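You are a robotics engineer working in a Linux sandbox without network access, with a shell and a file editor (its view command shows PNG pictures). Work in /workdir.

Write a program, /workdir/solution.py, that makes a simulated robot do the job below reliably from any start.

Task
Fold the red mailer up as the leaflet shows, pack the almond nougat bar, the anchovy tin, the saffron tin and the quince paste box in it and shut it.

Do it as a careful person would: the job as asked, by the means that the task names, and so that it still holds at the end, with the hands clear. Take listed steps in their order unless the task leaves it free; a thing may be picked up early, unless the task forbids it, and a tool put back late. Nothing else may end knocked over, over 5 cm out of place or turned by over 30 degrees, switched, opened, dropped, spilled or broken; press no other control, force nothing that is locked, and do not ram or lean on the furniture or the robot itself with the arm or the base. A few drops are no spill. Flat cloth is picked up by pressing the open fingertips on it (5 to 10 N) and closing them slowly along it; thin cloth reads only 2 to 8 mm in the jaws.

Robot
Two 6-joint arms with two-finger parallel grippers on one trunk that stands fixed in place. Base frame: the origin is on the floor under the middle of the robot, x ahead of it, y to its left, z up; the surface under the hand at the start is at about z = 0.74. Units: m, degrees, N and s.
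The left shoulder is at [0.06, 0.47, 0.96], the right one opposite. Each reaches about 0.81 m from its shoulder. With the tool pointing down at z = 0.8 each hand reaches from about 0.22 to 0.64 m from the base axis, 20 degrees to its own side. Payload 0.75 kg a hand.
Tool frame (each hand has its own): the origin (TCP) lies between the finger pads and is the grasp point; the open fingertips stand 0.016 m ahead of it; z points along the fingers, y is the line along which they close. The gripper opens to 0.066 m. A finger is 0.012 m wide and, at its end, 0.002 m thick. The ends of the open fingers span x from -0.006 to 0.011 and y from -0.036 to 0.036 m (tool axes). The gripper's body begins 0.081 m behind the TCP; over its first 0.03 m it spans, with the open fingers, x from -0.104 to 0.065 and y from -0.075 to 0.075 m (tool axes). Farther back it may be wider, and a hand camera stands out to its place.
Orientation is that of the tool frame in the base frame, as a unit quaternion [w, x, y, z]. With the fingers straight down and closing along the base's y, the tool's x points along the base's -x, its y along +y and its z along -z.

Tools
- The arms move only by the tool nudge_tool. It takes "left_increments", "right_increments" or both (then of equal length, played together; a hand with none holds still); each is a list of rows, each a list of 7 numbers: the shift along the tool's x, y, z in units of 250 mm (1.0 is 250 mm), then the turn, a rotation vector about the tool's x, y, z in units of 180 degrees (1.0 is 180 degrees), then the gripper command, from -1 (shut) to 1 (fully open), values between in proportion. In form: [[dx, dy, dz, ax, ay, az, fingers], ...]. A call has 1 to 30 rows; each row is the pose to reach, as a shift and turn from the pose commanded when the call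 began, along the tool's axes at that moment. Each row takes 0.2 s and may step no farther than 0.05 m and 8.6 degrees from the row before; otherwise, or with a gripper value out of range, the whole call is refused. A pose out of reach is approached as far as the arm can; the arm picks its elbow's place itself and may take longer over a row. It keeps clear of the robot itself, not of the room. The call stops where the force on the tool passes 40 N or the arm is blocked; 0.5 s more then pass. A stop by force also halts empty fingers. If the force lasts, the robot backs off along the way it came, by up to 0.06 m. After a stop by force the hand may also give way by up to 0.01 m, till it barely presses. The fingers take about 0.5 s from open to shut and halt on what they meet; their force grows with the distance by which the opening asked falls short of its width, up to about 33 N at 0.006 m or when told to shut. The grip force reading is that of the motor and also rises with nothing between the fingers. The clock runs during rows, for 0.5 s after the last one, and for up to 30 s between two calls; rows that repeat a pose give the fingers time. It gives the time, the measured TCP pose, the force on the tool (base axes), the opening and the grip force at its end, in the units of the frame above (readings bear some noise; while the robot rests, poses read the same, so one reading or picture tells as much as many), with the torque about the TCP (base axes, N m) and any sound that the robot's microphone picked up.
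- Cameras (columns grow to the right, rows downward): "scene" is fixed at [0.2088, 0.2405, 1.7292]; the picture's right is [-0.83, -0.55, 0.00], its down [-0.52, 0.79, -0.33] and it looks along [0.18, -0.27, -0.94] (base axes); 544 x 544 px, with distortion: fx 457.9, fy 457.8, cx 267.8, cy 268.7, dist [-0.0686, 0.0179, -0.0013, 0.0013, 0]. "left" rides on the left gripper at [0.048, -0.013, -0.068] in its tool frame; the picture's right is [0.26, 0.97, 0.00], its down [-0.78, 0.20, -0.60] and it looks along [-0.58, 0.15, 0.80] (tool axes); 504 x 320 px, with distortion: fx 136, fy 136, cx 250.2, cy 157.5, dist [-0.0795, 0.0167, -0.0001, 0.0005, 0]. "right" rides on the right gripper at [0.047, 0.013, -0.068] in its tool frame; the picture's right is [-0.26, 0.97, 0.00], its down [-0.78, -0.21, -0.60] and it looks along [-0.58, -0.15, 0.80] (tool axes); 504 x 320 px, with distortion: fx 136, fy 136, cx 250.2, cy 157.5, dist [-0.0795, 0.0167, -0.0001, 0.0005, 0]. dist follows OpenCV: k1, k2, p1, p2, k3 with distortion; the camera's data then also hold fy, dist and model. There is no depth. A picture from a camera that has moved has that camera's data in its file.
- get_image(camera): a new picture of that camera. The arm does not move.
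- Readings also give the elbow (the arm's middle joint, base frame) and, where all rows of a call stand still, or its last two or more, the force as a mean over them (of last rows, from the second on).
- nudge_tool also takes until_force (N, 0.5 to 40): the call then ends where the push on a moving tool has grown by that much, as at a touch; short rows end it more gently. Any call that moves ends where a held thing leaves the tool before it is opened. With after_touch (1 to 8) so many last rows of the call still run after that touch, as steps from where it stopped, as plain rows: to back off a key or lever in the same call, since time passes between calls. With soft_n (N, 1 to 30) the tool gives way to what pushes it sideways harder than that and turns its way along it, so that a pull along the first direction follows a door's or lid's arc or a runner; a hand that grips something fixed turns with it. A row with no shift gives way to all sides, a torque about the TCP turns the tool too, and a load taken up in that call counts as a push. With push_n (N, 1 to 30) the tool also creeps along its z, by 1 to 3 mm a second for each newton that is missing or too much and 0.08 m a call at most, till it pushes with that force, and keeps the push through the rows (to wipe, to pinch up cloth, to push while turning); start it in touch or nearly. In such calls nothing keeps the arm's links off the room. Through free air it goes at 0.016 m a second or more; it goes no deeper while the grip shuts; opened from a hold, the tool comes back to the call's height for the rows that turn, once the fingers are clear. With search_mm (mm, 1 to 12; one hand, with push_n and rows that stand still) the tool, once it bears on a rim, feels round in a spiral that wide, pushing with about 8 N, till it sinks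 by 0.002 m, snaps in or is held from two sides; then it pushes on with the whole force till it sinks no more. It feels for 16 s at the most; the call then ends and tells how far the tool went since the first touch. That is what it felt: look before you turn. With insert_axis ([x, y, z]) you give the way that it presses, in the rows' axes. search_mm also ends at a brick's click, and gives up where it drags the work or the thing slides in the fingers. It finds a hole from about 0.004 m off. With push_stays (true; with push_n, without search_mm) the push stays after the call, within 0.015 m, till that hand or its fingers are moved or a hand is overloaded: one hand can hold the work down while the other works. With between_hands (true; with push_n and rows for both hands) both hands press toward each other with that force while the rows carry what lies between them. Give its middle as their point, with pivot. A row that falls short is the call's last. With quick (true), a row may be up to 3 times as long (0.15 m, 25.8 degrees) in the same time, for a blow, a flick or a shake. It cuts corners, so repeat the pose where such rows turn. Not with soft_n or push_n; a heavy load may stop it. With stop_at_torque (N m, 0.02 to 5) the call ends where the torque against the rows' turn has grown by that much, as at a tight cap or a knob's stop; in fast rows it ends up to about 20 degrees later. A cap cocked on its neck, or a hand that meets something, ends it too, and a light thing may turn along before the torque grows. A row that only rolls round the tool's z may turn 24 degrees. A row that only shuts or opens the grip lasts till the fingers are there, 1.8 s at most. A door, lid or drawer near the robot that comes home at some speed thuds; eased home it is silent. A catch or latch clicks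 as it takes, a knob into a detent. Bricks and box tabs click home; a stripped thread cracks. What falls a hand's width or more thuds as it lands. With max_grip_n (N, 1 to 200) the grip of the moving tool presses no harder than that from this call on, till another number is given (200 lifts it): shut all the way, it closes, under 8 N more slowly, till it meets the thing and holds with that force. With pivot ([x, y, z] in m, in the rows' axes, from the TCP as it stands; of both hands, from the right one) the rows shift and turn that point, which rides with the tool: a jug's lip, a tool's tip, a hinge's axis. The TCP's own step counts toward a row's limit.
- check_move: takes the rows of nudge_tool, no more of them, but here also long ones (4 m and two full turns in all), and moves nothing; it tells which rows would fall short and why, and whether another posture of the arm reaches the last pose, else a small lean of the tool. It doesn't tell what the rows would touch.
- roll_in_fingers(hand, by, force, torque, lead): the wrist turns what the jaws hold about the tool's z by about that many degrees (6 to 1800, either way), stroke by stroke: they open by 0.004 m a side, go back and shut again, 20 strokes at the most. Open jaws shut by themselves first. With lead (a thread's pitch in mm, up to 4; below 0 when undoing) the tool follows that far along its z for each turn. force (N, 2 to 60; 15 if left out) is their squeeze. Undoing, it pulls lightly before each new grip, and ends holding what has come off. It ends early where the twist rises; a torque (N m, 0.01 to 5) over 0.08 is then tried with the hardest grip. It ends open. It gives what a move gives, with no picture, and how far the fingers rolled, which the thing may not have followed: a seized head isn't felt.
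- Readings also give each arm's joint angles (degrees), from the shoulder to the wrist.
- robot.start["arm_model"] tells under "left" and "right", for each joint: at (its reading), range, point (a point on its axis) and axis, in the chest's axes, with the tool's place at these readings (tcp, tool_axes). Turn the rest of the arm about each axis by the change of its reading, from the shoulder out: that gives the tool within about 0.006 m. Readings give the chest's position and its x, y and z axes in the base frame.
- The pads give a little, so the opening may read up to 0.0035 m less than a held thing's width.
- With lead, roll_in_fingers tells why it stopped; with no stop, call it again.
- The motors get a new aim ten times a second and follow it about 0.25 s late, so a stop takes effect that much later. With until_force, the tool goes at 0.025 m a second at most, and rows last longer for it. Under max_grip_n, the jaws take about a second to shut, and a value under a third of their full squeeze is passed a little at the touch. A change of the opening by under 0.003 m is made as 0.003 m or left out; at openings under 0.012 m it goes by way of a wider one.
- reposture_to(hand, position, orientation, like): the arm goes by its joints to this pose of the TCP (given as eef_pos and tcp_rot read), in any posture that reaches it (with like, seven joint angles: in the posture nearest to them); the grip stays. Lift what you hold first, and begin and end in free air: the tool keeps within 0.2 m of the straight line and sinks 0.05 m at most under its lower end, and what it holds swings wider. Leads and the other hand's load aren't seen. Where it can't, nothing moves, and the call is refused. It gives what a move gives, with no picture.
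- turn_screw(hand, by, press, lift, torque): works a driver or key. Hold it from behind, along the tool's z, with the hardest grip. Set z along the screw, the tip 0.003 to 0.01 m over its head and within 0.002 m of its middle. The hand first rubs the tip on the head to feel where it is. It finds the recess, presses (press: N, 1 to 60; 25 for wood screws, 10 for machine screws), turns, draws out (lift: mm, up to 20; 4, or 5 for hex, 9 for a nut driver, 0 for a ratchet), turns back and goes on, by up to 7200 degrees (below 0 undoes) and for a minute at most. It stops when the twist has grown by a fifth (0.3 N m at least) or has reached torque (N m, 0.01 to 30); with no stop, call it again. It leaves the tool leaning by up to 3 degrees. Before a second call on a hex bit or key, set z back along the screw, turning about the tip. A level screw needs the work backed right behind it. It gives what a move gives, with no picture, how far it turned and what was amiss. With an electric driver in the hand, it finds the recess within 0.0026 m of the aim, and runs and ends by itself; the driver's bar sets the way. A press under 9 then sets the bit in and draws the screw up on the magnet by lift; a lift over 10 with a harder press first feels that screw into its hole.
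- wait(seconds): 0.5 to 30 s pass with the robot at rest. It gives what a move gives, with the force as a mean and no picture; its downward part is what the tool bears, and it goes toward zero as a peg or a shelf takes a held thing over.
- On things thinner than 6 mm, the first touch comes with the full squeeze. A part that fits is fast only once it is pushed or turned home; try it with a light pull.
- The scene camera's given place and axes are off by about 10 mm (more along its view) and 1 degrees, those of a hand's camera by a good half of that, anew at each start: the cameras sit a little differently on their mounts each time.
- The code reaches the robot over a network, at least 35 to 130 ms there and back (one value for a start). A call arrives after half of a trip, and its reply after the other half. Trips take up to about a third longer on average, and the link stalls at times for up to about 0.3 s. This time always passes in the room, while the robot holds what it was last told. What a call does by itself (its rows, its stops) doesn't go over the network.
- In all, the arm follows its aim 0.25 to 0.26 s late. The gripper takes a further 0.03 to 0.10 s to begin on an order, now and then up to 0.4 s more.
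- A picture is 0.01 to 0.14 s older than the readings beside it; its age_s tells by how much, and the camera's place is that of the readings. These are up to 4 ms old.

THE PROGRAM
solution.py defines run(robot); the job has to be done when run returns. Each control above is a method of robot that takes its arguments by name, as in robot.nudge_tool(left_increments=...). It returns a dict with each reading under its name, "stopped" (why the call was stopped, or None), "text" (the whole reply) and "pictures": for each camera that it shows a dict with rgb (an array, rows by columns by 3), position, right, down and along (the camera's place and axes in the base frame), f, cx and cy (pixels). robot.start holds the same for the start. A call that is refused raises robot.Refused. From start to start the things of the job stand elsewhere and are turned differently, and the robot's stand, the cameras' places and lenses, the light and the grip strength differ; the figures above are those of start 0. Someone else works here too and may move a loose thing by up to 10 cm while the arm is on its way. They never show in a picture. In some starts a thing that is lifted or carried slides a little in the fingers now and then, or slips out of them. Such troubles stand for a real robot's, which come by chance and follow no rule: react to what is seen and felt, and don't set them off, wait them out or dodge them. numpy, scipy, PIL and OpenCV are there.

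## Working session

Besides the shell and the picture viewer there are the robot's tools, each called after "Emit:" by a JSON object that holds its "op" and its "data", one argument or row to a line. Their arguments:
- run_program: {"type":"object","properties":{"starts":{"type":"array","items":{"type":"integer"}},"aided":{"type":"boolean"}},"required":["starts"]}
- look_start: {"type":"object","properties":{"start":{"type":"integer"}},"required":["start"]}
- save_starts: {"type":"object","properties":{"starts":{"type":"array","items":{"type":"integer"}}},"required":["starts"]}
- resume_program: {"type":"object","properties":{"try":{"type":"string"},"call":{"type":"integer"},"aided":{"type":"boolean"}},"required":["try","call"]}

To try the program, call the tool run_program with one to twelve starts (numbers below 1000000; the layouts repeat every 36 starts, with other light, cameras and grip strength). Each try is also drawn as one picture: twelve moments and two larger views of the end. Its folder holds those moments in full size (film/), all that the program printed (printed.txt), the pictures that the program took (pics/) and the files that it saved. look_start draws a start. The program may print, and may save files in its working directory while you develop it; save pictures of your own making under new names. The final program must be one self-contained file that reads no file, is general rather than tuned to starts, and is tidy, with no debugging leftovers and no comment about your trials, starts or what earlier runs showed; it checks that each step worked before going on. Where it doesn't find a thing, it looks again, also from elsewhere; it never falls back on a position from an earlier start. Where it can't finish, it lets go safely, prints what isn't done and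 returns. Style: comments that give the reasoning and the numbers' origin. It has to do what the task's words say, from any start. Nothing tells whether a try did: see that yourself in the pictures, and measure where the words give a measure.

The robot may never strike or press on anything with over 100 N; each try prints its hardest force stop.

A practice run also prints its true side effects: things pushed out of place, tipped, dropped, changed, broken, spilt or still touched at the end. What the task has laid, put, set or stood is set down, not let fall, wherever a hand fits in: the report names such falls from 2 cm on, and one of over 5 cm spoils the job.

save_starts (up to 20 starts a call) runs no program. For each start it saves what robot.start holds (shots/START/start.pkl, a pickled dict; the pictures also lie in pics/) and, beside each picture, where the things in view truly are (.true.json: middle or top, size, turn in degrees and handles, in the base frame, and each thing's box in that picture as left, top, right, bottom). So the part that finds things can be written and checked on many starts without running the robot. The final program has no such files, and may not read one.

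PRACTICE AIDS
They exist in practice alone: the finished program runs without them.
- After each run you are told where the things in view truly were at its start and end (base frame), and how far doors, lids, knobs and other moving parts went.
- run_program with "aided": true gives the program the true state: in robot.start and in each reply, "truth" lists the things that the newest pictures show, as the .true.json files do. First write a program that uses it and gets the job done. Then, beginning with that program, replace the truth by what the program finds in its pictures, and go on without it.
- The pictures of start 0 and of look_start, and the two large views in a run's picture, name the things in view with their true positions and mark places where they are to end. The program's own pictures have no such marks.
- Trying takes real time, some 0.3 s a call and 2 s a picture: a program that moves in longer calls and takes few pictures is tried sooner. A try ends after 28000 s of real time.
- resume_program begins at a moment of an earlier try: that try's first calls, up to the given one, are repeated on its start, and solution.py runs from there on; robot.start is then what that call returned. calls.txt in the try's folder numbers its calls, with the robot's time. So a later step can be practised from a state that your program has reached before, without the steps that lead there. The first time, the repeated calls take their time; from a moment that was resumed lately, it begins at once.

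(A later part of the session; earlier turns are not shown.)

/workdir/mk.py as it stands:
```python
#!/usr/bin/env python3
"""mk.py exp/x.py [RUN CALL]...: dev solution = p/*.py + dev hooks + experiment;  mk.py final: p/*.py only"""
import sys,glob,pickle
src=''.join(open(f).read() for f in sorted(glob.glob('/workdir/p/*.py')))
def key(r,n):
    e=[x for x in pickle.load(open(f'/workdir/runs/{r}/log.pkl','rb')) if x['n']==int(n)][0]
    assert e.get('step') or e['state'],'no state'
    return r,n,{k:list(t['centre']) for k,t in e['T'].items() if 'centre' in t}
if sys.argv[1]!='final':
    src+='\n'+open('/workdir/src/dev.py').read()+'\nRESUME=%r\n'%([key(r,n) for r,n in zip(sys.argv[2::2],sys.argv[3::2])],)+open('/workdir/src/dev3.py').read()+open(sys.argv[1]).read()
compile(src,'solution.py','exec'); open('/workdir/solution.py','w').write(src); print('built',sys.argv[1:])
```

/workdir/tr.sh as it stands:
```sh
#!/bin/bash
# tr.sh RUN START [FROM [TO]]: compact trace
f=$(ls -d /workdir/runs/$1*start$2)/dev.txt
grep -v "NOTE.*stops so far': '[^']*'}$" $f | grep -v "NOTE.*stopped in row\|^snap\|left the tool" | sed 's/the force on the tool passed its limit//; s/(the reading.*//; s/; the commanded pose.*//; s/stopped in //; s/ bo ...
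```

```bash
cd /workdir && cp -r p p_057 && python3 mk.py exp/all.py && cat exp/all.py && grep -c "drop" solution.py; grep -n "drop" solution.py | head
```

```text
built ['exp/all.py']
COUNT={}
def _limited(name):
    f=getattr(Job,name)
    def g(b,*a):
        k=(name,*a); COUNT[k]=COUNT.get(k,0)+1
        if COUNT[k]>(7 if name=='pack_in' else 4) or b.robot.t>1500: say('RESULT limit',k,'t',b.robot.t); raise SystemExit
        return f(b,*a)
    setattr(Job,name,g)
for _n in('raise_wall','fold_in','lock_side','fold_tuck_flap','pack_in','close_up'): _limited(_n)
main=whole
0
```

Emit:
{"op": "run_program", "data": {
  "starts": [236,249,235,1028,1029,1017,1002,1023,1003,1026,1021,1011],
  "aided": true
}}

```text
start 236: the program ran to its end; ended at 1015 s after 438 calls; force stops 0; side effects: none; picture: runs/059_start236/film.png
truly, at the start (base frame, m): red mailer middle [0.342, 0.151, 0.741], turned -75.0 degrees; almond nougat bar middle [0.388, -0.214, 0.752], turned 3.0 degrees; red mailer inside top [0.346, 0.152, 0.743], turned -75.0 degrees; anchovy tin middle [0.391, -0.292, 0.752], turned 3.0 degrees; saffron tin middle [0.354, -0.394, 0.752], turned 93.0 degrees; quince paste box middle [0.437, -0.39, 0.752], turned 93.0 degrees; black treats tray middle [0.392, -0.312, 0.746], turned 3.0 degrees; red mailer right front ear middle [0.29, 0.012, 0.741], turned to -0.0 degrees (shut 90.0, open 0.0); red mailer front wall middle [0.257, 0.129, 0.741], turned to 0.0 degrees (shut 90.0, open 0.0); red mailer right outer wall middle [0.375, 0.028, 0.741], turned to -0.0 degrees (shut 90.0, open 0.0); red mailer right wall top middle [0.384, -0.003, 0.741], turned to 0.0 degrees (shut 90.0, open 0.0); red mailer right inner wall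 middle [0.392, -0.034, 0.741], turned to 0.0 degrees (shut 90.0, open 0.0); red mailer right back ear middle [0.457, 0.057, 0.741], turned to 0.0 degrees (shut 90.0, open 0.0); red mailer back wall middle [0.427, 0.174, 0.741], turned to -0.0 degrees (shut 90.0, open 0.0); red mailer left front ear middle [0.227, 0.246, 0.741], turned to -0.0 degrees (shut 90.0, open 0.0); red mailer left outer wall middle [0.309, 0.274, 0.741], turned to -0.0 degrees (shut 90.0, open 0.0)
truly, at the end (base frame, m): black treats tray middle [0.392, -0.312, 0.746], turned 3.0 degrees; red mailer left wall top middle [0.343, 0.147, 0.8], turned to 80.6 degrees (shut 90.0, open 0.0); red mailer left outer wall middle [0.343, 0.151, 0.771], turned to 89.6 degrees (shut 90.0, open 0.0); red mailer left inner wall middle [0.343, 0.144, 0.772], turned to 98.6 degrees (shut 90.0, open 0.0); red mailer left lid wing middle [0.343, 0.14, 0.776], turned to 89.0 degrees (shut 90.0, open 0.0); red mailer lid middle [0.337, 0.052, 0.797], turned to 91.0 degrees (shut 90.0, open 0.0); red mailer front wall middle [0.278, 0.056, 0.77], turned to 89.1 degrees (shut 90.0, open 0.0); red mailer tuck flap middle [0.281, 0.056, 0.769], turned to 88.5 degrees (shut 90.0, open 0.0); red mailer right wall top middle [0.331, -0.043, 0.799], turned to 93.7 degrees (shut 90.0, open 0.0); red mailer right outer wall middle [0.331, -0.046, 0.771], turned to 89.5 degrees (shut 90.0, open 0.0); red mailer back wall middle [0.395, 0.049, 0.771], turned to 91.3 degrees (shut 90.0, open 0.0); red mailer right inner wall middle [0.331, -0.039, 0.771], turned to 85.6 degrees (shut 90.0, open 0.0)
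truly, parts that move: red mailer right front ear turns from 90 (shut) to 0 (open) degrees: -0 at the start, -10.1 to 164.1 on the way, 89.5 at the end; red mailer front wall turns from 90 (shut) to 0 (open) degrees: 0 at the start, -0.7 to 145.9 on the way, 89.1 at the end; red mailer right outer wall turns from 90 (shut) to 0 (open) degrees: -0 at the start, -0.6 to 90.6 on the way, 89.5 at the end; red mailer right wall top turns from 90 (shut) to 0 (open) degrees: 0 at the start, -0.2 to 98 on the way, 93.7 at the end; red mailer right inner wall turns from 90 (shut) to 0 (open) degrees: 0 at the start, 0 to 111.3 on the way, 85.6 at the end; red mailer right back ear turns from 90 (shut) to 0 (open) degrees: 0 at the start, -13.3 to 166.3 on the way, 89.5 at the end; red mailer back wall turns from 90 (shut) to 0 (open) degrees: -0 at the start, -0 to 147.4 on the way, 91.3 at the end; red mailer left front ear turns from 90 (shut) to 0 (open) degrees: -0 at the start, -30.4 to 162.5 on the way, 89.5 at the end
done

start 249: the program ran to its end; ended at 1028 s after 448 calls; force stops 0; side effects: none; picture: runs/059_start249/film.png
truly, at the start (base frame, m): red mailer middle [0.3, 0.201, 0.741], turned -89.0 degrees; almond nougat bar middle [0.329, -0.101, 0.752], turned 12.0 degrees; red mailer inside top [0.304, 0.201, 0.743], turned -89.0 degrees; anchovy tin middle [0.345, -0.178, 0.752], turned 12.0 degrees; saffron tin middle [0.325, -0.284, 0.752], turned 102.0 degrees; quince paste box middle [0.407, -0.267, 0.752], turned 102.0 degrees; red mailer right back ear middle [0.388, 0.081, 0.741], turned to 0.0 degrees (shut 90.0, open 0.0); red mailer back wall middle [0.389, 0.202, 0.741], turned to -0.0 degrees (shut 90.0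, open 0.0); red mailer right lid wing middle [0.477, 0.095, 0.741], turned to 0.0 degrees (shut 90.0, open 0.0); red mailer lid middle [0.475, 0.203, 0.741], turned to -0.0 degrees (shut 90.0, open 0.0); red mailer right outer wall middle [0.302, 0.074, 0.741], turned to -0.0 degrees (shut 90.0, open 0.0); red mailer right wall top middle [0.302, 0.041, 0.741], turned to 0.0 degrees (shut 90.0, open 0.0); red mailer right inner wall middle [0.302, 0.01, 0.741], turned to 0.0 degrees (shut 90.0, open 0.0); red mailer tuck flap middle [0.558, 0.204, 0.741], turned to -0.0 degrees (shut 90.0, open 0.0); red mailer right front ear middle [0.215, 0.079, 0.741], turned to -0.0 degrees (shut 90.0, open 0.0); red mailer left back ear middle [0.386, 0.323, 0.741], turned to 0.0 degrees (shut 90.0, open 0.0)
truly, at the end (base frame, m): red mailer middle [0.335, 0.084, 0.741], turned -94.0 degrees; red mailer left wall top middle [0.342, 0.179, 0.8], turned to 80.4 degrees (shut 90.0, open 0.0); red mailer left outer wall middle [0.342, 0.182, 0.771], turned to 89.6 degrees (shut 90.0, open 0.0); red mailer left inner wall middle [0.341, 0.175, 0.772], turned to 98.8 degrees (shut 90.0, open 0.0); black treats tray middle [0.349, -0.197, 0.746], turned 12.0 degrees; red mailer lid middle [0.335, 0.084, 0.797], turned to 91.1 degrees (shut 90.0, open 0.0); red mailer front wall middle [0.276, 0.088, 0.77], turned to 89.2 degrees (shut 90.0, open 0.0); red mailer tuck flap middle [0.279, 0.088, 0.769], turned to 88.5 degrees (shut 90.0, open 0.0); red mailer back wall middle [0.393, 0.08, 0.771], turned to 91.2 degrees (shut 90.0, open 0.0)
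truly, parts that move: red mailer right back ear turns from 90 (shut) to 0 (open) degrees: 0 at the start, -10.9 to 163.5 on the way, 89.5 at the end; red mailer back wall turns from 90 (shut) to 0 (open) degrees: -0 at the start, -0 to 146.2 on the way, 91.2 at the end; red mailer right lid wing turns from 90 (shut) to 0 (open) degrees: 0 at the start, 0 to 166.4 on the way, 95.2 at the end; red mailer lid turns from 90 (shut) to 0 (open) degrees: -0 at the start, -87.1 to 91.1 on the way, 91.1 at the end; red mailer right outer wall turns from 90 (shut) to 0 (open) degrees: -0 at the start, -0.3 to 90.5 on the way, 89.6 at the end; red mailer right wall top turns from 90 (shut) to 0 (open) degrees: 0 at the start, -0.4 to 98 on the way, 80 at the end; red mailer right inner wall turns from 90 (shut) to 0 (open) degrees: 0 at the start, 0 to 113.4 on the way, 99.2 at the end; red mailer tuck flap turns from 90 (shut) to 0 (open) degrees: -0 at the start, -0 to 136.4 on the way, 88.5 at the end
done

start 235: the program ran to its end; ended at 1047 s after 460 calls; force stops 0; side effects: none; picture: runs/059_start235/film.png
truly, at the start (base frame, m): red mailer middle [0.347, 0.119, 0.741], turned -94.0 degrees; almond nougat bar middle [0.309, -0.321, 0.752], turned 115.0 degrees; red mailer inside top [0.351, 0.118, 0.743], turned -94.0 degrees; anchovy tin middle [0.38, -0.288, 0.752], turned 115.0 degrees; saffron tin middle [0.488, -0.283, 0.752], turned -155.0 degrees; quince paste box middle [0.453, -0.207, 0.752], turned -155.0 degrees; red mailer right outer wall middle [0.338, -0.009, 0.741], turned to -0.0 degrees (shut 90.0, open 0.0); black treats tray middle [0.398, -0.279, 0.746], turned 115.0 degrees; red mailer right wall top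 middle [0.336, -0.041, 0.741], turned to 0.0 degrees (shut 90.0, open 0.0); red mailer right back ear middle [0.425, -0.008, 0.741], turned to 0.0 degrees (shut 90.0, open 0.0); red mailer right front ear middle [0.252, 0.004, 0.741], turned to -0.0 degrees (shut 90.0, open 0.0); red mailer right inner wall middle [0.333, -0.073, 0.741], turned to 0.0 degrees (shut 90.0, open 0.0); red mailer back wall middle [0.435, 0.112, 0.741], turned to -0.0 degrees (shut 90.0, open 0.0); red mailer front wall middle [0.259, 0.125, 0.741], turned to 0.0 degrees (shut 90.0, open 0.0); red mailer right lid wing middle [0.514, -0.002, 0.741], turned to 0.0 degrees (shut 90.0, open 0.0); red mailer lid middle [0.521, 0.106, 0.741], turned to -0.0 degrees (shut 90.0, open 0.0)
truly, at the end (base frame, m): black treats tray middle [0.398, -0.279, 0.746], turned 115.0 degrees; red mailer left wall top middle [0.346, 0.155, 0.8], turned to 82.2 degrees (shut 90.0, open 0.0); red mailer left outer wall middle [0.347, 0.158, 0.771], turned to 89.6 degrees (shut 90.0, open 0.0); red mailer left inner wall middle [0.346, 0.151, 0.772], turned to 97.1 degrees (shut 90.0, open 0.0); red mailer lid middle [0.339, 0.06, 0.797], turned to 91.0 degrees (shut 90.0, open 0.0); red mailer front wall middle [0.279, 0.065, 0.77], turned to 89.2 degrees (shut 90.0, open 0.0); red mailer tuck flap middle [0.282, 0.065, 0.769], turned to 88.5 degrees (shut 90.0, open 0.0); red mailer right wall top middle [0.33, -0.035, 0.8], turned to 83.6 degrees (shut 90.0, open 0.0); red mailer back wall middle [0.396, 0.055, 0.771], turned to 91.3 degrees (shut 90.0, open 0.0); red mailer right outer wall middle [0.33, -0.038, 0.771], turned to 89.6 degrees (shut 90.0, open 0.0)
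truly, parts that move: red mailer right outer wall turns from 90 (shut) to 0 (open) degrees: -0 at the start, -0.6 to 90.5 on the way, 89.6 at the end; red mailer right wall top turns from 90 (shut) to 0 (open) degrees: 0 at the start, -0.5 to 99.3 on the way, 83.6 at the end; red mailer right back ear turns from 90 (shut) to 0 (open) degrees: 0 at the start, -16 to 172 on the way, 89.5 at the end; red mailer right front ear turns from 90 (shut) to 0 (open) degrees: -0 at the start, -12.7 to 162.4 on the way, 89.5 at the end; red mailer right inner wall turns from 90 (shut) to 0 (open) degrees: 0 at the start, -0.8 to 110.9 on the way, 95.7 at the end; red mailer back wall turns from 90 (shut) to 0 (open) degrees: -0 at the start, -0 to 148.9 on the way, 91.3 at the end; red mailer front wall turns from 90 (shut) to 0 (open) degrees: 0 at the start, -1 to 147.4 on the way, 89.2 at the end; red mailer right lid wing turns from 90 (shut) to 0 (open) degrees: 0 at the start, 0 to 168.7 on the way, 96.8 at the end
packing the saffron tin: the saffron tin isn't where it was
done

start 1028: the program ran to its end; ended at 1050 s after 438 calls; force stops 0; side effects: none; picture: runs/059_start1028/film.png
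truly, at the start (base frame, m): red mailer middle [0.342, 0.151, 0.741], turned -75.0 degrees; almond nougat bar middle [0.388, -0.214, 0.752], turned 3.0 degrees; red mailer inside top [0.346, 0.152, 0.743], turned -75.0 degrees; anchovy tin middle [0.391, -0.292, 0.752], turned 3.0 degrees; saffron tin middle [0.354, -0.394, 0.752], turned 93.0 degrees; quince paste box middle [0.437, -0.39, 0.752], turned 93.0 degrees; red mailer right front ear middle [0.29, 0.012, 0.741], turned to -0.0 degrees (shut 90.0, open 0.0); red mailer right outer wall middle [0.375, 0.028, 0.741], turned to -0.0 degrees (shut 90.0, open 0.0); red mailer right wall top middle [0.384, -0.003, 0.741], turned to 0.0 degrees (shut 90.0, open 0.0); red mailer right inner wall middle [0.392, -0.034, 0.741], turned to 0.0 degrees (shut 90.0, open 0.0); red mailer front wall middle [0.257, 0.129, 0.741], turned to 0.0 degrees (shut 90.0, open 0.0); red mailer right back ear middle [0.457, 0.057, 0.741], turned to 0.0 degrees (shut 90.0, open 0.0); red mailer back wall middle [0.427, 0.174, 0.741], turned to -0.0 degrees (shut 90.0, open 0.0); red mailer left front ear middle [0.227, 0.246, 0.741], turned to -0.0 degrees (shut 90.0, open 0.0); black treats tray middle [0.392, -0.312, 0.746], turned 3.0 degrees; red mailer left outer wall middle [0.309, 0.274, 0.741], turned to -0.0 degrees (shut 90.0, open 0.0)
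truly, at the end (base frame, m): red mailer middle [0.338, 0.058, 0.741], turned -95.0 degrees; red mailer inside top [0.342, 0.058, 0.743], turned -95.0 degrees; black treats tray middle [0.392, -0.312, 0.746], turned 2.0 degrees; red mailer left wall top middle [0.346, 0.153, 0.8], turned to 80.7 degrees (shut 90.0, open 0.0); red mailer left outer wall middle [0.346, 0.156, 0.771], turned to 89.6 degrees (shut 90.0, open 0.0); red mailer left inner wall middle [0.345, 0.149, 0.772], turned to 98.5 degrees (shut 90.0, open 0.0); red mailer left lid wing middle [0.345, 0.143, 0.776], turned to 93.1 degrees (shut 90.0, open 0.0); red mailer lid middle [0.338, 0.058, 0.797], turned to 91.0 degrees (shut 90.0, open 0.0); red mailer front wall middle [0.278, 0.063, 0.77], turned to 89.1 degrees (shut 90.0, open 0.0); red mailer tuck flap middle [0.281, 0.063, 0.769], turned to 88.5 degrees (shut 90.0, open 0.0); red mailer right wall top middle [0.33, -0.037, 0.8], turned to 81.0 degrees (shut 90.0, open 0.0); red mailer back wall middle [0.396, 0.053, 0.771], turned to 91.3 degrees (shut 90.0, open 0.0); red mailer right outer wall middle [0.329, -0.04, 0.771], turned to 89.6 degrees (shut 90.0, open 0.0)
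truly, parts that move: red mailer right front ear turns from 90 (shut) to 0 (open) degrees: -0 at the start, -10.4 to 166.3 on the way, 89.5 at the end; red mailer right outer wall turns from 90 (shut) to 0 (open) degrees: -0 at the start, -0.6 to 90.5 on the way, 89.6 at the end; red mailer right wall top turns from 90 (shut) to 0 (open) degrees: 0 at the start, -0.3 to 98.7 on the way, 81 at the end; red mailer right inner wall turns from 90 (shut) to 0 (open) degrees: 0 at the start, -0.1 to 110.7 on the way, 98.2 at the end; red mailer front wall turns from 90 (shut) to 0 (open) degrees: 0 at the start, -1.1 to 146.1 on the way, 89.1 at the end; red mailer right back ear turns from 90 (shut) to 0 (open) degrees: 0 at the start, -13.4 to 162.4 on the way, 89.5 at the end; red mailer back wall turns from 90 (shut) to 0 (open) degrees: -0 at the start, -0 to 147.9 on the way, 91.3 at the end; red mailer left front ear turns from 90 (shut) to 0 (open) degrees: -0 at the start, -30.7 to 166.4 on the way, 89.5 at the end
done

start 1029: the program ran to its end; ended at 1183 s after 506 calls; force stops 0; side effects: none; picture: runs/059_start1029/film.png
truly, at the start (base frame, m): red mailer middle [0.29, 0.141, 0.741], turned -103.0 degrees; almond nougat bar middle [0.298, -0.143, 0.752], turned 18.0 degrees; red mailer inside top [0.294, 0.14, 0.743], turned -103.0 degrees; anchovy tin middle [0.323, -0.217, 0.752], turned 18.0 degrees; saffron tin middle [0.314, -0.326, 0.752], turned 108.0 degrees; quince paste box middle [0.394, -0.299, 0.752], turned 108.0 degrees; red mailer back wall middle [0.376, 0.121, 0.741], turned to -0.0 degrees (shut 90.0, open 0.0); red mailer right back ear middle [0.347, 0.003, 0.741], turned to 0.0 degrees (shut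 90.0, open 0.0); red mailer right outer wall middle [0.261, 0.017, 0.741], turned to -0.0 degrees (shut 90.0, open 0.0); red mailer lid middle [0.46, 0.101, 0.741], turned to -0.0 degrees (shut 90.0, open 0.0); red mailer right lid wing middle [0.436, -0.005, 0.741], turned to 0.0 degrees (shut 90.0, open 0.0); red mailer right wall top middle [0.253, -0.015, 0.741], turned to 0.0 degrees (shut 90.0, open 0.0); red mailer right inner wall middle [0.246, -0.046, 0.741], turned to 0.0 degrees (shut 90.0, open 0.0); red mailer front wall middle [0.205, 0.161, 0.741], turned to 0.0 degrees (shut 90.0, open 0.0); red mailer left back ear middle [0.403, 0.239, 0.741], turned to 0.0 degrees (shut 90.0, open 0.0); red mailer right front ear middle [0.178, 0.043, 0.741], turned to -0.0 degrees (shut 90.0, open 0.0)
truly, at the end (base frame, m): red mailer middle [0.428, 0.054, 0.741], turned -100.0 degrees; almond nougat bar middle [0.423, 0.052, 0.751], turned 79.0 degrees; anchovy tin middle [0.424, 0.054, 0.768], turned 80.0 degrees; saffron tin middle [0.416, 0.02, 0.785], turned 79.0 degrees; quince paste box middle [0.427, 0.086, 0.785], turned 80.0 degrees; black treats tray middle [0.329, -0.236, 0.746], turned 18.0 degrees; red mailer left lid wing middle [0.441, 0.139, 0.815], turned to 93.4 degrees (shut 90.0, open 0.0); red mailer left wall top middle [0.445, 0.148, 0.8], turned to 81.3 degrees (shut 90.0, open 0.0); red mailer left outer wall middle [0.446, 0.151, 0.771], turned to 89.6 degrees (shut 90.0, open 0.0); red mailer left inner wall middle [0.445, 0.144, 0.772], turned to 97.9 degrees (shut 90.0, open 0.0); red mailer tuck flap middle [0.369, 0.065, 0.856], turned to 55.4 degrees (shut 90.0, open 0.0); red mailer lid middle [0.438, 0.052, 0.832], turned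 to 53.9 degrees (shut 90.0, open 0.0); red mailer front wall middle [0.371, 0.065, 0.77], turned to 90.8 degrees (shut 90.0, open 0.0); red mailer right wall top middle [0.411, -0.04, 0.8], turned to 79.8 degrees (shut 90.0, open 0.0)
truly, parts that move: red mailer back wall turns from 90 (shut) to 0 (open) degrees: -0 at the start, -0.1 to 146.4 on the way, 91.3 at the end; red mailer right back ear turns from 90 (shut) to 0 (open) degrees: 0 at the start, -11.4 to 165.5 on the way, 89.5 at the end; red mailer right outer wall turns from 90 (shut) to 0 (open) degrees: -0 at the start, -0.6 to 90.5 on the way, 89.6 at the end; red mailer lid turns from 90 (shut) to 0 (open) degrees: -0 at the start, -78.2 to 86.9 on the way, 53.9 at the end; red mailer right lid wing turns from 90 (shut) to 0 (open) degrees: 0 at the start, 0 to 172 on the way, 99.4 at the end; red mailer right wall top turns from 90 (shut) to 0 (open) degrees: 0 at the start, -0.3 to 98.2 on the way, 79.8 at the end; red mailer right inner wall turns from 90 (shut) to 0 (open) degrees: 0 at the start, -0.1 to 111.4 on the way, 99.4 at the end; red mailer front wall turns from 90 (shut) to 0 (open) degrees: 0 at the start, -0.4 to 147.5 on the way, 90.8 at the end
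Not done: ['shutting the lid']

start 1017: the program ran to its end; ended at 1004 s after 441 calls; force stops 0; side effects: none; picture: runs/059_start1017/film.png
truly, at the start (base frame, m): red mailer middle [0.349, 0.16, 0.741], turned -102.0 degrees; almond nougat bar middle [0.386, -0.19, 0.752], turned 92.0 degrees; red mailer inside top [0.353, 0.16, 0.743], turned -102.0 degrees; anchovy tin middle [0.463, -0.187, 0.752], turned 92.0 degrees; saffron tin middle [0.565, -0.225, 0.752], turned -178.0 degrees; quince paste box middle [0.562, -0.141, 0.752], turned -178.0 degrees; black treats tray middle [0.483, -0.186, 0.746], turned 92.0 degrees; red mailer front wall middle [0.263, 0.178, 0.741], turned to 0.0 degrees (shut 90.0, open 0.0); red mailer right outer wall middle [0.323, 0.036, 0.741], turned to -0.0 degrees (shut 90.0, open 0.0); red mailer back wall middle [0.435, 0.142, 0.741], turned to -0.0 degrees (shut 90.0, open 0.0); red mailer right front ear middle [0.239, 0.06, 0.741], turned to -0.0 degrees (shut 90.0, open 0.0); red mailer right inner wall middle [0.309, -0.027, 0.741], turned to 0.0 degrees (shut 90.0, open 0.0); red mailer right wall top middle [0.316, 0.004, 0.741], turned to 0.0 degrees (shut 90.0, open 0.0); red mailer right back ear middle [0.409, 0.024, 0.741], turned to 0.0 degrees (shut 90.0, open 0.0); red mailer left outer wall middle [0.375, 0.285, 0.741], turned to -0.0 degrees (shut 90.0, open 0.0); red mailer left front ear middle [0.289, 0.297, 0.741], turned to -0.0 degrees (shut 90.0, open 0.0)
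truly, at the end (base frame, m): red mailer left wall top middle [0.339, 0.152, 0.8], turned to 81.3 degrees (shut 90.0, open 0.0); red mailer left outer wall middle [0.34, 0.155, 0.771], turned to 89.6 degrees (shut 90.0, open 0.0); red mailer left inner wall middle [0.339, 0.148, 0.772], turned to 97.9 degrees (shut 90.0, open 0.0); red mailer left lid wing middle [0.338, 0.143, 0.776], turned to 91.6 degrees (shut 90.0, open 0.0); black treats tray middle [0.483, -0.186, 0.746], turned 92.0 degrees; red mailer lid middle [0.332, 0.057, 0.797], turned to 91.0 degrees (shut 90.0, open 0.0); red mailer front wall middle [0.272, 0.062, 0.77], turned to 89.1 degrees (shut 90.0, open 0.0); red mailer tuck flap middle [0.275, 0.062, 0.769], turned to 88.5 degrees (shut 90.0, open 0.0); red mailer right wall top middle [0.323, -0.038, 0.8], turned to 80.0 degrees (shut 90.0, open 0.0); red mailer right outer wall middle [0.323, -0.041, 0.771], turned to 89.6 degrees (shut 90.0, open 0.0); red mailer back wall middle [0.389, 0.052, 0.771], turned to 91.3 degrees (shut 90.0, open 0.0); red mailer right inner wall middle [0.324, -0.034, 0.772], turned to 99.1 degrees (shut 90.0, open 0.0)
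truly, parts that move: red mailer front wall turns from 90 (shut) to 0 (open) degrees: 0 at the start, -1.1 to 146 on the way, 89.1 at the end; red mailer right outer wall turns from 90 (shut) to 0 (open) degrees: -0 at the start, -0.6 to 90.5 on the way, 89.6 at the end; red mailer back wall turns from 90 (shut) to 0 (open) degrees: -0 at the start, -0.2 to 146.7 on the way, 91.3 at the end; red mailer right front ear turns from 90 (shut) to 0 (open) degrees: -0 at the start, -10.2 to 165.3 on the way, 89.5 at the end; red mailer right inner wall turns from 90 (shut) to 0 (open) degrees: 0 at the start, 0 to 110.7 on the way, 99.1 at the end; red mailer right wall top turns from 90 (shut) to 0 (open) degrees: 0 at the start, -0.3 to 98.8 on the way, 80 at the end; red mailer right back ear turns from 90 (shut) to 0 (open) degrees: 0 at the start, -12 to 164.2 on the way, 89.5 at the end; red mailer left outer wall turns from 90 (shut) to 0 (open) degrees: -0 at the start, -0.7 to 90.5 on the way, 89.6 at the end
done

start 1002: the program ran to its end; ended at 1025 s after 438 calls; force stops 0; side effects: none; picture: runs/059_start1002/film.png
truly, at the start (base frame, m): red mailer middle [0.359, 0.191, 0.741], turned -84.0 degrees; almond nougat bar middle [0.57, -0.118, 0.752], turned -37.0 degrees; red mailer inside top [0.363, 0.192, 0.743], turned -84.0 degrees; anchovy tin middle [0.523, -0.18, 0.752], turned -37.0 degrees; saffron tin middle [0.429, -0.235, 0.752], turned 53.0 degrees; quince paste box middle [0.497, -0.285, 0.752], turned 53.0 degrees; black treats tray middle [0.511, -0.196, 0.746], turned -37.0 degrees; red mailer right outer wall middle [0.373, 0.064, 0.741], turned to -0.0 degrees (shut 90.0, open 0.0); red mailer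 right front ear middle [0.286, 0.062, 0.741], turned to -0.0 degrees (shut 90.0, open 0.0); red mailer front wall middle [0.272, 0.182, 0.741], turned to 0.0 degrees (shut 90.0, open 0.0); red mailer right wall top middle [0.376, 0.032, 0.741], turned to 0.0 degrees (shut 90.0, open 0.0); red mailer right inner wall middle [0.379, 0.001, 0.741], turned to 0.0 degrees (shut 90.0, open 0.0); red mailer right back ear middle [0.458, 0.08, 0.741], turned to 0.0 degrees (shut 90.0, open 0.0); red mailer back wall middle [0.447, 0.2, 0.741], turned to -0.0 degrees (shut 90.0, open 0.0); red mailer left front ear middle [0.26, 0.302, 0.741], turned to -0.0 degrees (shut 90.0, open 0.0); red mailer left outer wall middle [0.346, 0.318, 0.741], turned to -0.0 degrees (shut 90.0, open 0.0)
truly, at the end (base frame, m): red mailer left wall top middle [0.342, 0.15, 0.8], turned to 80.9 degrees (shut 90.0, open 0.0); red mailer left outer wall middle [0.342, 0.153, 0.771], turned to 89.6 degrees (shut 90.0, open 0.0); red mailer left lid wing middle [0.341, 0.14, 0.781], turned to 93.8 degrees (shut 90.0, open 0.0); black treats tray middle [0.511, -0.196, 0.746], turned -37.0 degrees; red mailer lid middle [0.346, 0.055, 0.802], turned to 86.4 degrees (shut 90.0, open 0.0); red mailer tuck flap middle [0.289, 0.053, 0.779], turned to 93.0 degrees (shut 90.0, open 0.0); red mailer front wall middle [0.286, 0.053, 0.77], turned to 89.3 degrees (shut 90.0, open 0.0); red mailer right wall top middle [0.348, -0.04, 0.8], turned to 79.8 degrees (shut 90.0, open 0.0); red mailer back wall middle [0.404, 0.057, 0.771], turned to 91.1 degrees (shut 90.0, open 0.0); red mailer right outer wall middle [0.349, -0.044, 0.771], turned to 89.6 degrees (shut 90.0, open 0.0)
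truly, parts that move: red mailer right outer wall turns from 90 (shut) to 0 (open) degrees: -0 at the start, -0.5 to 90.5 on the way, 89.6 at the end; red mailer right front ear turns from 90 (shut) to 0 (open) degrees: -0 at the start, -13.4 to 164.5 on the way, 89.5 at the end; red mailer front wall turns from 90 (shut) to 0 (open) degrees: 0 at the start, -0.4 to 147.8 on the way, 89.3 at the end; red mailer right wall top turns from 90 (shut) to 0 (open) degrees: 0 at the start, -0.2 to 98.6 on the way, 79.8 at the end; red mailer right inner wall turns from 90 (shut) to 0 (open) degrees: 0 at the start, 0 to 110.3 on the way, 99.3 at the end; red mailer right back ear turns from 90 (shut) to 0 (open) degrees: 0 at the start, -15.4 to 164.6 on the way, 89.5 at the end; red mailer back wall turns from 90 (shut) to 0 (open) degrees: -0 at the start, -0 to 148.7 on the way, 91.1 at the end; red mailer left front ear turns from 90 (shut) to 0 (open) degrees: -0 at the start, -34.1 to 164 on the way, 89.5 at the end
done

start 1023: the program ran to its end; ended at 1064 s after 461 calls; force stops 0; side effects: none; picture: runs/059_start1023/film.png
truly, at the start (base frame, m): red mailer middle [0.398, 0.219, 0.741], turned -95.0 degrees; almond nougat bar middle [0.639, -0.173, 0.752], turned -60.0 degrees; red mailer inside top [0.402, 0.219, 0.743], turned -95.0 degrees; anchovy tin middle [0.572, -0.212, 0.752], turned -60.0 degrees; saffron tin middle [0.465, -0.227, 0.752], turned 30.0 degrees; quince paste box middle [0.507, -0.299, 0.752], turned 30.0 degrees; black treats tray middle [0.555, -0.222, 0.746], turned -60.0 degrees; red mailer right front ear middle [0.302, 0.106, 0.741], turned to -0.0 degrees (shut 90.0, open 0.0); red mailer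 right outer wall middle [0.388, 0.092, 0.741], turned to -0.0 degrees (shut 90.0, open 0.0); red mailer right wall top middle [0.386, 0.06, 0.741], turned to 0.0 degrees (shut 90.0, open 0.0); red mailer front wall middle [0.311, 0.226, 0.741], turned to 0.0 degrees (shut 90.0, open 0.0); red mailer right inner wall middle [0.383, 0.028, 0.741], turned to 0.0 degrees (shut 90.0, open 0.0); red mailer right back ear middle [0.475, 0.092, 0.741], turned to 0.0 degrees (shut 90.0, open 0.0); red mailer back wall middle [0.486, 0.212, 0.741], turned to -0.0 degrees (shut 90.0, open 0.0); red mailer left front ear middle [0.322, 0.347, 0.741], turned to -0.0 degrees (shut 90.0, open 0.0); red mailer left outer wall middle [0.409, 0.347, 0.741], turned to -0.0 degrees (shut 90.0, open 0.0)
truly, at the end (base frame, m): red mailer left wall top middle [0.34, 0.16, 0.8], turned to 80.8 degrees (shut 90.0, open 0.0); red mailer left outer wall middle [0.34, 0.163, 0.771], turned to 89.6 degrees (shut 90.0, open 0.0); red mailer left inner wall middle [0.34, 0.156, 0.772], turned to 98.4 degrees (shut 90.0, open 0.0); red mailer left lid wing middle [0.34, 0.152, 0.776], turned to 89.8 degrees (shut 90.0, open 0.0); black treats tray middle [0.555, -0.222, 0.746], turned -60.0 degrees; red mailer lid middle [0.337, 0.064, 0.797], turned to 91.0 degrees (shut 90.0, open 0.0); red mailer front wall middle [0.277, 0.067, 0.77], turned to 89.1 degrees (shut 90.0, open 0.0); red mailer tuck flap middle [0.28, 0.067, 0.769], turned to 88.6 degrees (shut 90.0, open 0.0); red mailer back wall middle [0.395, 0.062, 0.771], turned to 91.3 degrees (shut 90.0, open 0.0); red mailer right wall top middle [0.333, -0.031, 0.8], turned to 82.5 degrees (shut 90.0, open 0.0); red mailer right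 outer wall middle [0.333, -0.034, 0.771], turned to 89.6 degrees (shut 90.0, open 0.0)
truly, parts that move: red mailer right front ear turns from 90 (shut) to 0 (open) degrees: -0 at the start, -8.2 to 162.1 on the way, 89.5 at the end; red mailer right outer wall turns from 90 (shut) to 0 (open) degrees: -0 at the start, -0.6 to 90.5 on the way, 89.6 at the end; red mailer right wall top turns from 90 (shut) to 0 (open) degrees: 0 at the start, -0.3 to 98.9 on the way, 82.5 at the end; red mailer front wall turns from 90 (shut) to 0 (open) degrees: 0 at the start, 0 to 144.9 on the way, 89.1 at the end; red mailer right inner wall turns from 90 (shut) to 0 (open) degrees: 0 at the start, -0.1 to 110.7 on the way, 96.7 at the end; red mailer right back ear turns from 90 (shut) to 0 (open) degrees: 0 at the start, -9.3 to 162 on the way, 89.5 at the end; red mailer back wall turns from 90 (shut) to 0 (open) degrees: -0 at the start, -0 to 145.2 on the way, 91.3 at the end; red mailer left front ear turns from 90 (shut) to 0 (open) degrees: -0 at the start, -29.2 to 163.2 on the way, 89.5 at the end
done

start 1003: the program ran to its end; ended at 1088 s after 444 calls; force stops 0; side effects: none; picture: runs/059_start1003/film.png
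truly, at the start (base frame, m): red mailer middle [0.41, 0.284, 0.741], turned -89.0 degrees; almond nougat bar middle [0.563, -0.168, 0.752], turned -116.0 degrees; red mailer inside top [0.414, 0.284, 0.743], turned -89.0 degrees; anchovy tin middle [0.493, -0.134, 0.752], turned -116.0 degrees; saffron tin middle [0.421, -0.052, 0.752], turned -26.0 degrees; quince paste box middle [0.384, -0.128, 0.752], turned -26.0 degrees; red mailer back wall middle [0.498, 0.286, 0.741], turned to -0.0 degrees (shut 90.0, open 0.0); red mailer left back ear middle [0.495, 0.407, 0.741], turned to 0.0 degrees (shut 90.0, open 0.0); red mailer left outer wall middle [0.408, 0.412, 0.741], turned to -0.0 degrees (shut 90.0, open 0.0); red mailer lid middle [0.585, 0.287, 0.741], turned to -0.0 degrees (shut 90.0, open 0.0); red mailer left wall top middle [0.407, 0.444, 0.741], turned to 0.0 degrees (shut 90.0, open 0.0); red mailer front wall middle [0.322, 0.282, 0.741], turned to 0.0 degrees (shut 90.0, open 0.0); red mailer left lid wing middle [0.584, 0.396, 0.741], turned to 0.0 degrees (shut 90.0, open 0.0); red mailer right back ear middle [0.499, 0.165, 0.741], turned to 0.0 degrees (shut 90.0, open 0.0); red mailer left front ear middle [0.321, 0.404, 0.741], turned to -0.0 degrees (shut 90.0, open 0.0); red mailer left inner wall middle [0.407, 0.476, 0.741], turned to 0.0 degrees (shut 90.0, open 0.0)
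truly, at the end (base frame, m): red mailer middle [0.364, 0.288, 0.741], turned -95.0 degrees; almond nougat bar middle [0.563, -0.168, 0.752], turned -116.0 degrees; red mailer inside top [0.368, 0.287, 0.743], turned -95.0 degrees; anchovy tin middle [0.493, -0.134, 0.752], turned -116.0 degrees; saffron tin middle [0.421, -0.052, 0.752], turned -26.0 degrees; quince paste box middle [0.384, -0.128, 0.752], turned -26.0 degrees; red mailer left wall top middle [0.373, 0.383, 0.8], turned to 81.7 degrees (shut 90.0, open 0.0); red mailer left outer wall middle [0.373, 0.386, 0.771], turned to 89.6 degrees (shut 90.0, open 0.0); red mailer left inner wall middle [0.372, 0.379, 0.772], turned to 97.5 degrees (shut 90.0, open 0.0); red mailer left lid wing middle [0.463, 0.365, 0.853], turned to 92.6 degrees (shut 90.0, open 0.0); red mailer front wall middle [0.305, 0.293, 0.77], turned to 89.6 degrees (shut 90.0, open 0.0); red mailer lid middle [0.467, 0.278, 0.836], turned to -50.5 degrees (shut 90.0, open 0.0); red mailer back wall middle [0.423, 0.282, 0.771], turned to 89.7 degrees (shut 90.0, open 0.0); red mailer tuck flap middle [0.498, 0.275, 0.894], turned to 80.7 degrees (shut 90.0, open 0.0); red mailer right wall top middle [0.355, 0.193, 0.8], turned to 80.2 degrees (shut 90.0, open 0.0); red mailer right lid wing middle [0.447, 0.195, 0.853], turned to 96.1 degrees (shut 90.0, open 0.0)
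truly, parts that move: red mailer back wall turns from 90 (shut) to 0 (open) degrees: -0 at the start, -0.6 to 147.1 on the way, 89.7 at the end; red mailer left back ear turns from 90 (shut) to 0 (open) degrees: 0 at the start, -30.7 to 164.1 on the way, 90.1 at the end; red mailer left outer wall turns from 90 (shut) to 0 (open) degrees: -0 at the start, -0 to 90.5 on the way, 89.6 at the end; red mailer lid turns from 90 (shut) to 0 (open) degrees: -0 at the start, -86.9 to 3.8 on the way, -50.5 at the end; red mailer left wall top turns from 90 (shut) to 0 (open) degrees: 0 at the start, -11.1 to 99.1 on the way, 81.7 at the end; red mailer front wall turns from 90 (shut) to 0 (open) degrees: 0 at the start, -0.2 to 146.5 on the way, 89.6 at the end; red mailer left lid wing turns from 90 (shut) to 0 (open) degrees: 0 at the start, -1.4 to 172 on the way, 92.6 at the end; red mailer right back ear turns from 90 (shut) to 0 (open) degrees: 0 at the start, -12.5 to 172 on the way, 89.5 at the end
packing the almond nougat bar: the almond nougat bar has moved
packing the almond nougat bar: the almond nougat bar has moved
packing the almond nougat bar: the almond nougat bar has moved
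packing the almond nougat bar: the almond nougat bar has moved
packing the almond nougat bar: the almond nougat bar has moved
packing the almond nougat bar: the almond nougat bar has moved
packing the almond nougat bar: the almond nougat bar has moved

start 1026: the program ran to its end; ended at 1191 s after 535 calls; force stops 0; side effects: none; picture: runs/059_start1026/film.png
truly, at the start (base frame, m): red mailer middle [0.303, 0.322, 0.741], turned -88.0 degrees; almond nougat bar middle [0.518, -0.035, 0.752], turned -46.0 degrees; red mailer inside top [0.307, 0.322, 0.743], turned -88.0 degrees; anchovy tin middle [0.461, -0.089, 0.752], turned -46.0 degrees; saffron tin middle [0.36, -0.128, 0.752], turned 44.0 degrees; quince paste box middle [0.418, -0.189, 0.752], turned 44.0 degrees; red mailer right back ear middle [0.394, 0.204, 0.741], turned to 0.0 degrees (shut 90.0, open 0.0); red mailer back wall middle [0.391, 0.325, 0.741], turned to -0.0 degrees (shut 90.0, open 0.0); black treats tray middle [0.447, -0.103, 0.746], turned -46.0 degrees; red mailer right lid wing middle [0.482, 0.22, 0.741], turned to 0.0 degrees (shut 90.0, open 0.0); red mailer lid middle [0.477, 0.329, 0.741], turned to -0.0 degrees (shut 90.0, open 0.0); red mailer right outer wall middle [0.307, 0.195, 0.741], turned to -0.0 degrees (shut 90.0, open 0.0); red mailer right wall top middle [0.309, 0.163, 0.741], turned to 0.0 degrees (shut 90.0, open 0.0); red mailer tuck flap middle [0.56, 0.331, 0.741], turned to -0.0 degrees (shut 90.0, open 0.0); red mailer right inner wall middle [0.31, 0.131, 0.741], turned to 0.0 degrees (shut 90.0, open 0.0); red mailer left lid wing middle [0.475, 0.437, 0.741], turned to 0.0 degrees (shut 90.0, open 0.0)
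truly, at the end (base frame, m): red mailer middle [0.349, 0.182, 0.741], turned -90.0 degrees; red mailer left wall top middle [0.349, 0.278, 0.8], turned to 81.9 degrees (shut 90.0, open 0.0); red mailer left outer wall middle [0.349, 0.281, 0.771], turned to 89.6 degrees (shut 90.0, open 0.0); red mailer left inner wall middle [0.349, 0.274, 0.772], turned to 97.3 degrees (shut 90.0, open 0.0); red mailer lid middle [0.349, 0.182, 0.797], turned to 91.0 degrees (shut 90.0, open 0.0); red mailer front wall middle [0.289, 0.182, 0.77], turned to 89.1 degrees (shut 90.0, open 0.0); red mailer tuck flap middle [0.292, 0.182, 0.769], turned to 88.6 degrees (shut 90.0, open 0.0); red mailer back wall middle [0.407, 0.182, 0.771], turned to 91.3 degrees (shut 90.0, open 0.0); red mailer right wall top middle [0.348, 0.087, 0.8], turned to 81.2 degrees (shut 90.0, open 0.0); red mailer right lid wing middle [0.348, 0.096, 0.776], turned to 92.4 degrees (shut 90.0, open 0.0); red mailer right inner wall middle [0.348, 0.091, 0.772], turned to 98.0 degrees (shut 90.0, open 0.0); red mailer right outer wall middle [0.348, 0.084, 0.771], turned to 89.6 degrees (shut 90.0, open 0.0); black treats tray middle [0.447, -0.103, 0.746], turned -46.0 degrees; mailer leaflet middle [0.717, 0.433, 0.873], turned -87.0 degrees
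truly, parts that move: red mailer right back ear turns from 90 (shut) to 0 (open) degrees: 0 at the start, -9.6 to 160.6 on the way, 89.5 at the end; red mailer back wall turns from 90 (shut) to 0 (open) degrees: -0 at the start, -0.1 to 145.3 on the way, 91.3 at the end; red mailer right lid wing turns from 90 (shut) to 0 (open) degrees: 0 at the start, 0 to 164.3 on the way, 92.4 at the end; red mailer lid turns from 90 (shut) to 0 (open) degrees: -0 at the start, -85.8 to 91 on the way, 91 at the end; red mailer right outer wall turns from 90 (shut) to 0 (open) degrees: -0 at the start, -0.6 to 90.5 on the way, 89.6 at the end; red mailer right wall top turns from 90 (shut) to 0 (open) degrees: 0 at the start, -0.2 to 98.5 on the way, 81.2 at the end; red mailer tuck flap turns from 90 (shut) to 0 (open) degrees: -0 at the start, -0 to 135.8 on the way, 88.6 at the end; red mailer right inner wall turns from 90 (shut) to 0 (open) degrees: 0 at the start, -0.7 to 105.6 on the way, 98 at the end
packing the almond nougat bar: the left hand can't reach [ 0.52  -0.04   0.812]
done

start 1021: the program ran to its end; ended at 1060 s after 451 calls; force stops 0; side effects: none; picture: runs/059_start1021/film.png
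truly, at the start (base frame, m): red mailer middle [0.406, 0.235, 0.741], turned -82.0 degrees; almond nougat bar middle [0.448, -0.284, 0.752], turned 155.0 degrees; red mailer inside top [0.41, 0.236, 0.743], turned -82.0 degrees; anchovy tin middle [0.481, -0.213, 0.752], turned 155.0 degrees; saffron tin middle [0.561, -0.141, 0.752], turned -115.0 degrees; quince paste box middle [0.485, -0.105, 0.752], turned -115.0 degrees; red mailer right front ear middle [0.338, 0.103, 0.741], turned to -0.0 degrees (shut 90.0, open 0.0); red mailer right outer wall middle [0.425, 0.109, 0.741], turned to -0.0 degrees (shut 90.0, open 0.0); red mailer front wall middle [0.319, 0.222, 0.741], turned to 0.0 degrees (shut 90.0, open 0.0); red mailer right wall top middle [0.429, 0.077, 0.741], turned to 0.0 degrees (shut 90.0, open 0.0); red mailer right inner wall middle [0.434, 0.045, 0.741], turned to 0.0 degrees (shut 90.0, open 0.0); red mailer right back ear middle [0.509, 0.128, 0.741], turned to 0.0 degrees (shut 90.0, open 0.0); black treats tray middle [0.489, -0.195, 0.746], turned 155.0 degrees; red mailer back wall middle [0.494, 0.248, 0.741], turned to -0.0 degrees (shut 90.0, open 0.0); red mailer left front ear middle [0.303, 0.342, 0.741], turned to -0.0 degrees (shut 90.0, open 0.0); red mailer left outer wall middle [0.388, 0.361, 0.741], turned to -0.0 degrees (shut 90.0, open 0.0)
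truly, at the end (base frame, m): red mailer left wall top middle [0.337, 0.195, 0.8], turned to 80.7 degrees (shut 90.0, open 0.0); red mailer left outer wall middle [0.337, 0.198, 0.771], turned to 89.6 degrees (shut 90.0, open 0.0); red mailer left inner wall middle [0.337, 0.191, 0.772], turned to 98.5 degrees (shut 90.0, open 0.0); red mailer left lid wing middle [0.336, 0.187, 0.776], turned to 89.2 degrees (shut 90.0, open 0.0); red mailer lid middle [0.332, 0.1, 0.797], turned to 91.1 degrees (shut 90.0, open 0.0); black treats tray middle [0.489, -0.195, 0.746], turned 155.0 degrees; red mailer front wall middle [0.273, 0.103, 0.77], turned to 89.3 degrees (shut 90.0, open 0.0); red mailer back wall middle [0.39, 0.097, 0.771], turned to 91.2 degrees (shut 90.0, open 0.0)
truly, parts that move: red mailer right front ear turns from 90 (shut) to 0 (open) degrees: -0 at the start, -12.4 to 163.8 on the way, 89.5 at the end; red mailer right outer wall turns from 90 (shut) to 0 (open) degrees: -0 at the start, -0.6 to 90.5 on the way, 89.6 at the end; red mailer front wall turns from 90 (shut) to 0 (open) degrees: 0 at the start, -0.3 to 147.2 on the way, 89.3 at the end; red mailer right wall top turns from 90 (shut) to 0 (open) degrees: 0 at the start, -0.5 to 97.3 on the way, 79.6 at the end; red mailer right inner wall turns from 90 (shut) to 0 (open) degrees: 0 at the start, -0.1 to 112.4 on the way, 99.6 at the end; red mailer right back ear turns from 90 (shut) to 0 (open) degrees: 0 at the start, -14.2 to 172 on the way, 89.5 at the end; red mailer back wall turns from 90 (shut) to 0 (open) degrees: -0 at the start, -0.3 to 148.3 on the way, 91.2 at the end; red mailer left front ear turns from 90 (shut) to 0 (open) degrees: -0 at the start, -33.2 to 165.8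 on the way, 89.5 at the end
done

start 1011: the program ran to its end; ended at 1025 s after 438 calls; force stops 0; side effects: none; picture: runs/059_start1011/film.png
truly, at the start (base frame, m): red mailer middle [0.293, 0.052, 0.741], turned -80.0 degrees; almond nougat bar middle [0.467, -0.394, 0.752], turned 161.0 degrees; red mailer inside top [0.297, 0.053, 0.743], turned -80.0 degrees; anchovy tin middle [0.493, -0.321, 0.752], turned 161.0 degrees; saffron tin middle [0.566, -0.24, 0.752], turned -109.0 degrees; quince paste box middle [0.487, -0.213, 0.752], turned -109.0 degrees; red mailer right outer wall middle [0.316, -0.073, 0.741], turned to -0.0 degrees (shut 90.0, open 0.0); red mailer front wall middle [0.207, 0.036, 0.741], turned to 0.0 degrees (shut 90.0, open 0.0); red mailer right front ear middle [0.229, -0.083, 0.741], turned to -0.0 degrees (shut 90.0, open 0.0); red mailer back wall middle [0.38, 0.068, 0.741], turned to -0.0 degrees (shut 90.0, open 0.0); red mailer right wall top middle [0.322, -0.105, 0.741], turned to 0.0 degrees (shut 90.0, open 0.0); red mailer right back ear middle [0.4, -0.052, 0.741], turned to 0.0 degrees (shut 90.0, open 0.0); red mailer right inner wall middle [0.327, -0.137, 0.741], turned to 0.0 degrees (shut 90.0, open 0.0); red mailer left outer wall middle [0.27, 0.177, 0.741], turned to -0.0 degrees (shut 90.0, open 0.0); red mailer left front ear middle [0.186, 0.156, 0.741], turned to -0.0 degrees (shut 90.0, open 0.0); red mailer lid middle [0.465, 0.083, 0.741], turned to -0.0 degrees (shut 90.0, open 0.0)
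truly, at the end (base frame, m): red mailer left wall top middle [0.343, 0.15, 0.8], turned to 82.6 degrees (shut 90.0, open 0.0); black treats tray middle [0.5, -0.302, 0.746], turned 161.0 degrees; red mailer left outer wall middle [0.343, 0.154, 0.771], turned to 89.6 degrees (shut 90.0, open 0.0); red mailer left inner wall middle [0.343, 0.146, 0.772], turned to 96.7 degrees (shut 90.0, open 0.0); red mailer lid middle [0.338, 0.055, 0.797], turned to 90.9 degrees (shut 90.0, open 0.0); red mailer front wall middle [0.278, 0.058, 0.77], turned to 89.1 degrees (shut 90.0, open 0.0); red mailer tuck flap middle [0.281, 0.058, 0.769], turned to 88.6 degrees (shut 90.0, open 0.0); red mailer right wall top middle [0.332, -0.04, 0.8], turned to 83.7 degrees (shut 90.0, open 0.0); red mailer back wall middle [0.396, 0.052, 0.771], turned to 91.3 degrees (shut 90.0, open 0.0); red mailer right outer wall middle [0.332, -0.043, 0.771], turned to 89.6 degrees (shut 90.0, open 0.0); red mailer right inner wall middle [0.333, -0.036, 0.772], turned to 95.5 degrees (shut 90.0, open 0.0)
truly, parts that move: red mailer right outer wall turns from 90 (shut) to 0 (open) degrees: -0 at the start, -0.6 to 90.5 on the way, 89.6 at the end; red mailer front wall turns from 90 (shut) to 0 (open) degrees: 0 at the start, 0 to 148 on the way, 89.1 at the end; red mailer right front ear turns from 90 (shut) to 0 (open) degrees: -0 at the start, -13.4 to 161.2 on the way, 89.5 at the end; red mailer back wall turns from 90 (shut) to 0 (open) degrees: -0 at the start, -0.6 to 146.5 on the way, 91.3 at the end; red mailer right wall top turns from 90 (shut) to 0 (open) degrees: 0 at the start, -0.2 to 99.3 on the way, 83.7 at the end; red mailer right back ear turns from 90 (shut) to 0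 (open) degrees: 0 at the start, -11.6 to 162.2 on the way, 89.5 at the end; red mailer right inner wall turns from 90 (shut) to 0 (open) degrees: 0 at the start, 0 to 110.8 on the way, 95.5 at the end; red mailer left outer wall turns from 90 (shut) to 0 (open) degrees: -0 at the start, -0 to 90.5 on the way, 89.6 at the end
done
```

```bash
cd /workdir && python3 mk.py final && ./tr.sh 059 1029 400 | grep -v "hold_down\|peel" | cut -c1-260 | tail -70
```

```text
built ['final']
  #400 carry 0.351 0.060 -5 err -0 3 0 ag 0.71 tuck 69/76
  #407 anchovy 0.85 at 0.350 0.061 84 err 0 1 -1 z [0.76, 0.777] tilt 0
  #407 anchovy 0.85 at 0.350 0.061 84 err 0 1 -1 z [0.76, 0.777] tilt 0
#407 pack_in saffron tin t=962
  #411 saffron 0.71 at 0.316 -0.323 108 err 2 3 0 
  #413 saffron 0.90 at 0.317 -0.323 108 err 3 3 0 
  #420 carry 0.351 0.060 -5 err -0 3 0 ag 0.81 
  #427 saffron 0.80 at 0.344 0.026 84 err -2 3 -1 z [0.777, 0.793] tilt 0
  #427 saffron 0.80 at 0.344 0.026 84 err -2 3 -1 z [0.777, 0.793] tilt 0
#427 pack_in quince paste t=990
  #431 quince 0.94 at 0.397 -0.295 108 err 3 4 0 
  #433 quince 0.95 at 0.396 -0.297 108 err 2 2 0 
  #440 carry 0.351 0.060 -5 err -0 3 0 ag 0.82 
  #447 quince 0.94 at 0.350 0.096 84 err -1 3 -1 z [0.777, 0.794] tilt 0
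  #447 quince 0.94 at 0.350 0.096 84 err -1 3 -1 z [0.777, 0.794] tilt 0
#447 close_up t=1020
  #468 survey 0.359 0.060 -6 err -1 3 1 ag 0.73 back 91/90, lid 51/52, tuck 55/65
#468 close_up t=1069
  #479 survey 0.382 0.057 -8 err -1 3 -0 ag 0.74 lid 53/55, tuck 55/63
#479 close_up t=1098
  #490 survey 0.405 0.056 -9 err -1 2 0 ag 0.70 tuck 55/64
#490 close_up t=1132
  #501 survey 0.428 0.054 -10 err -1 3 -0 ag 0.73 tuck 55/64
#501 finish t=1161
RESULT ['shutting the lid'] t 1182.7
real 5205 cpu 174
```

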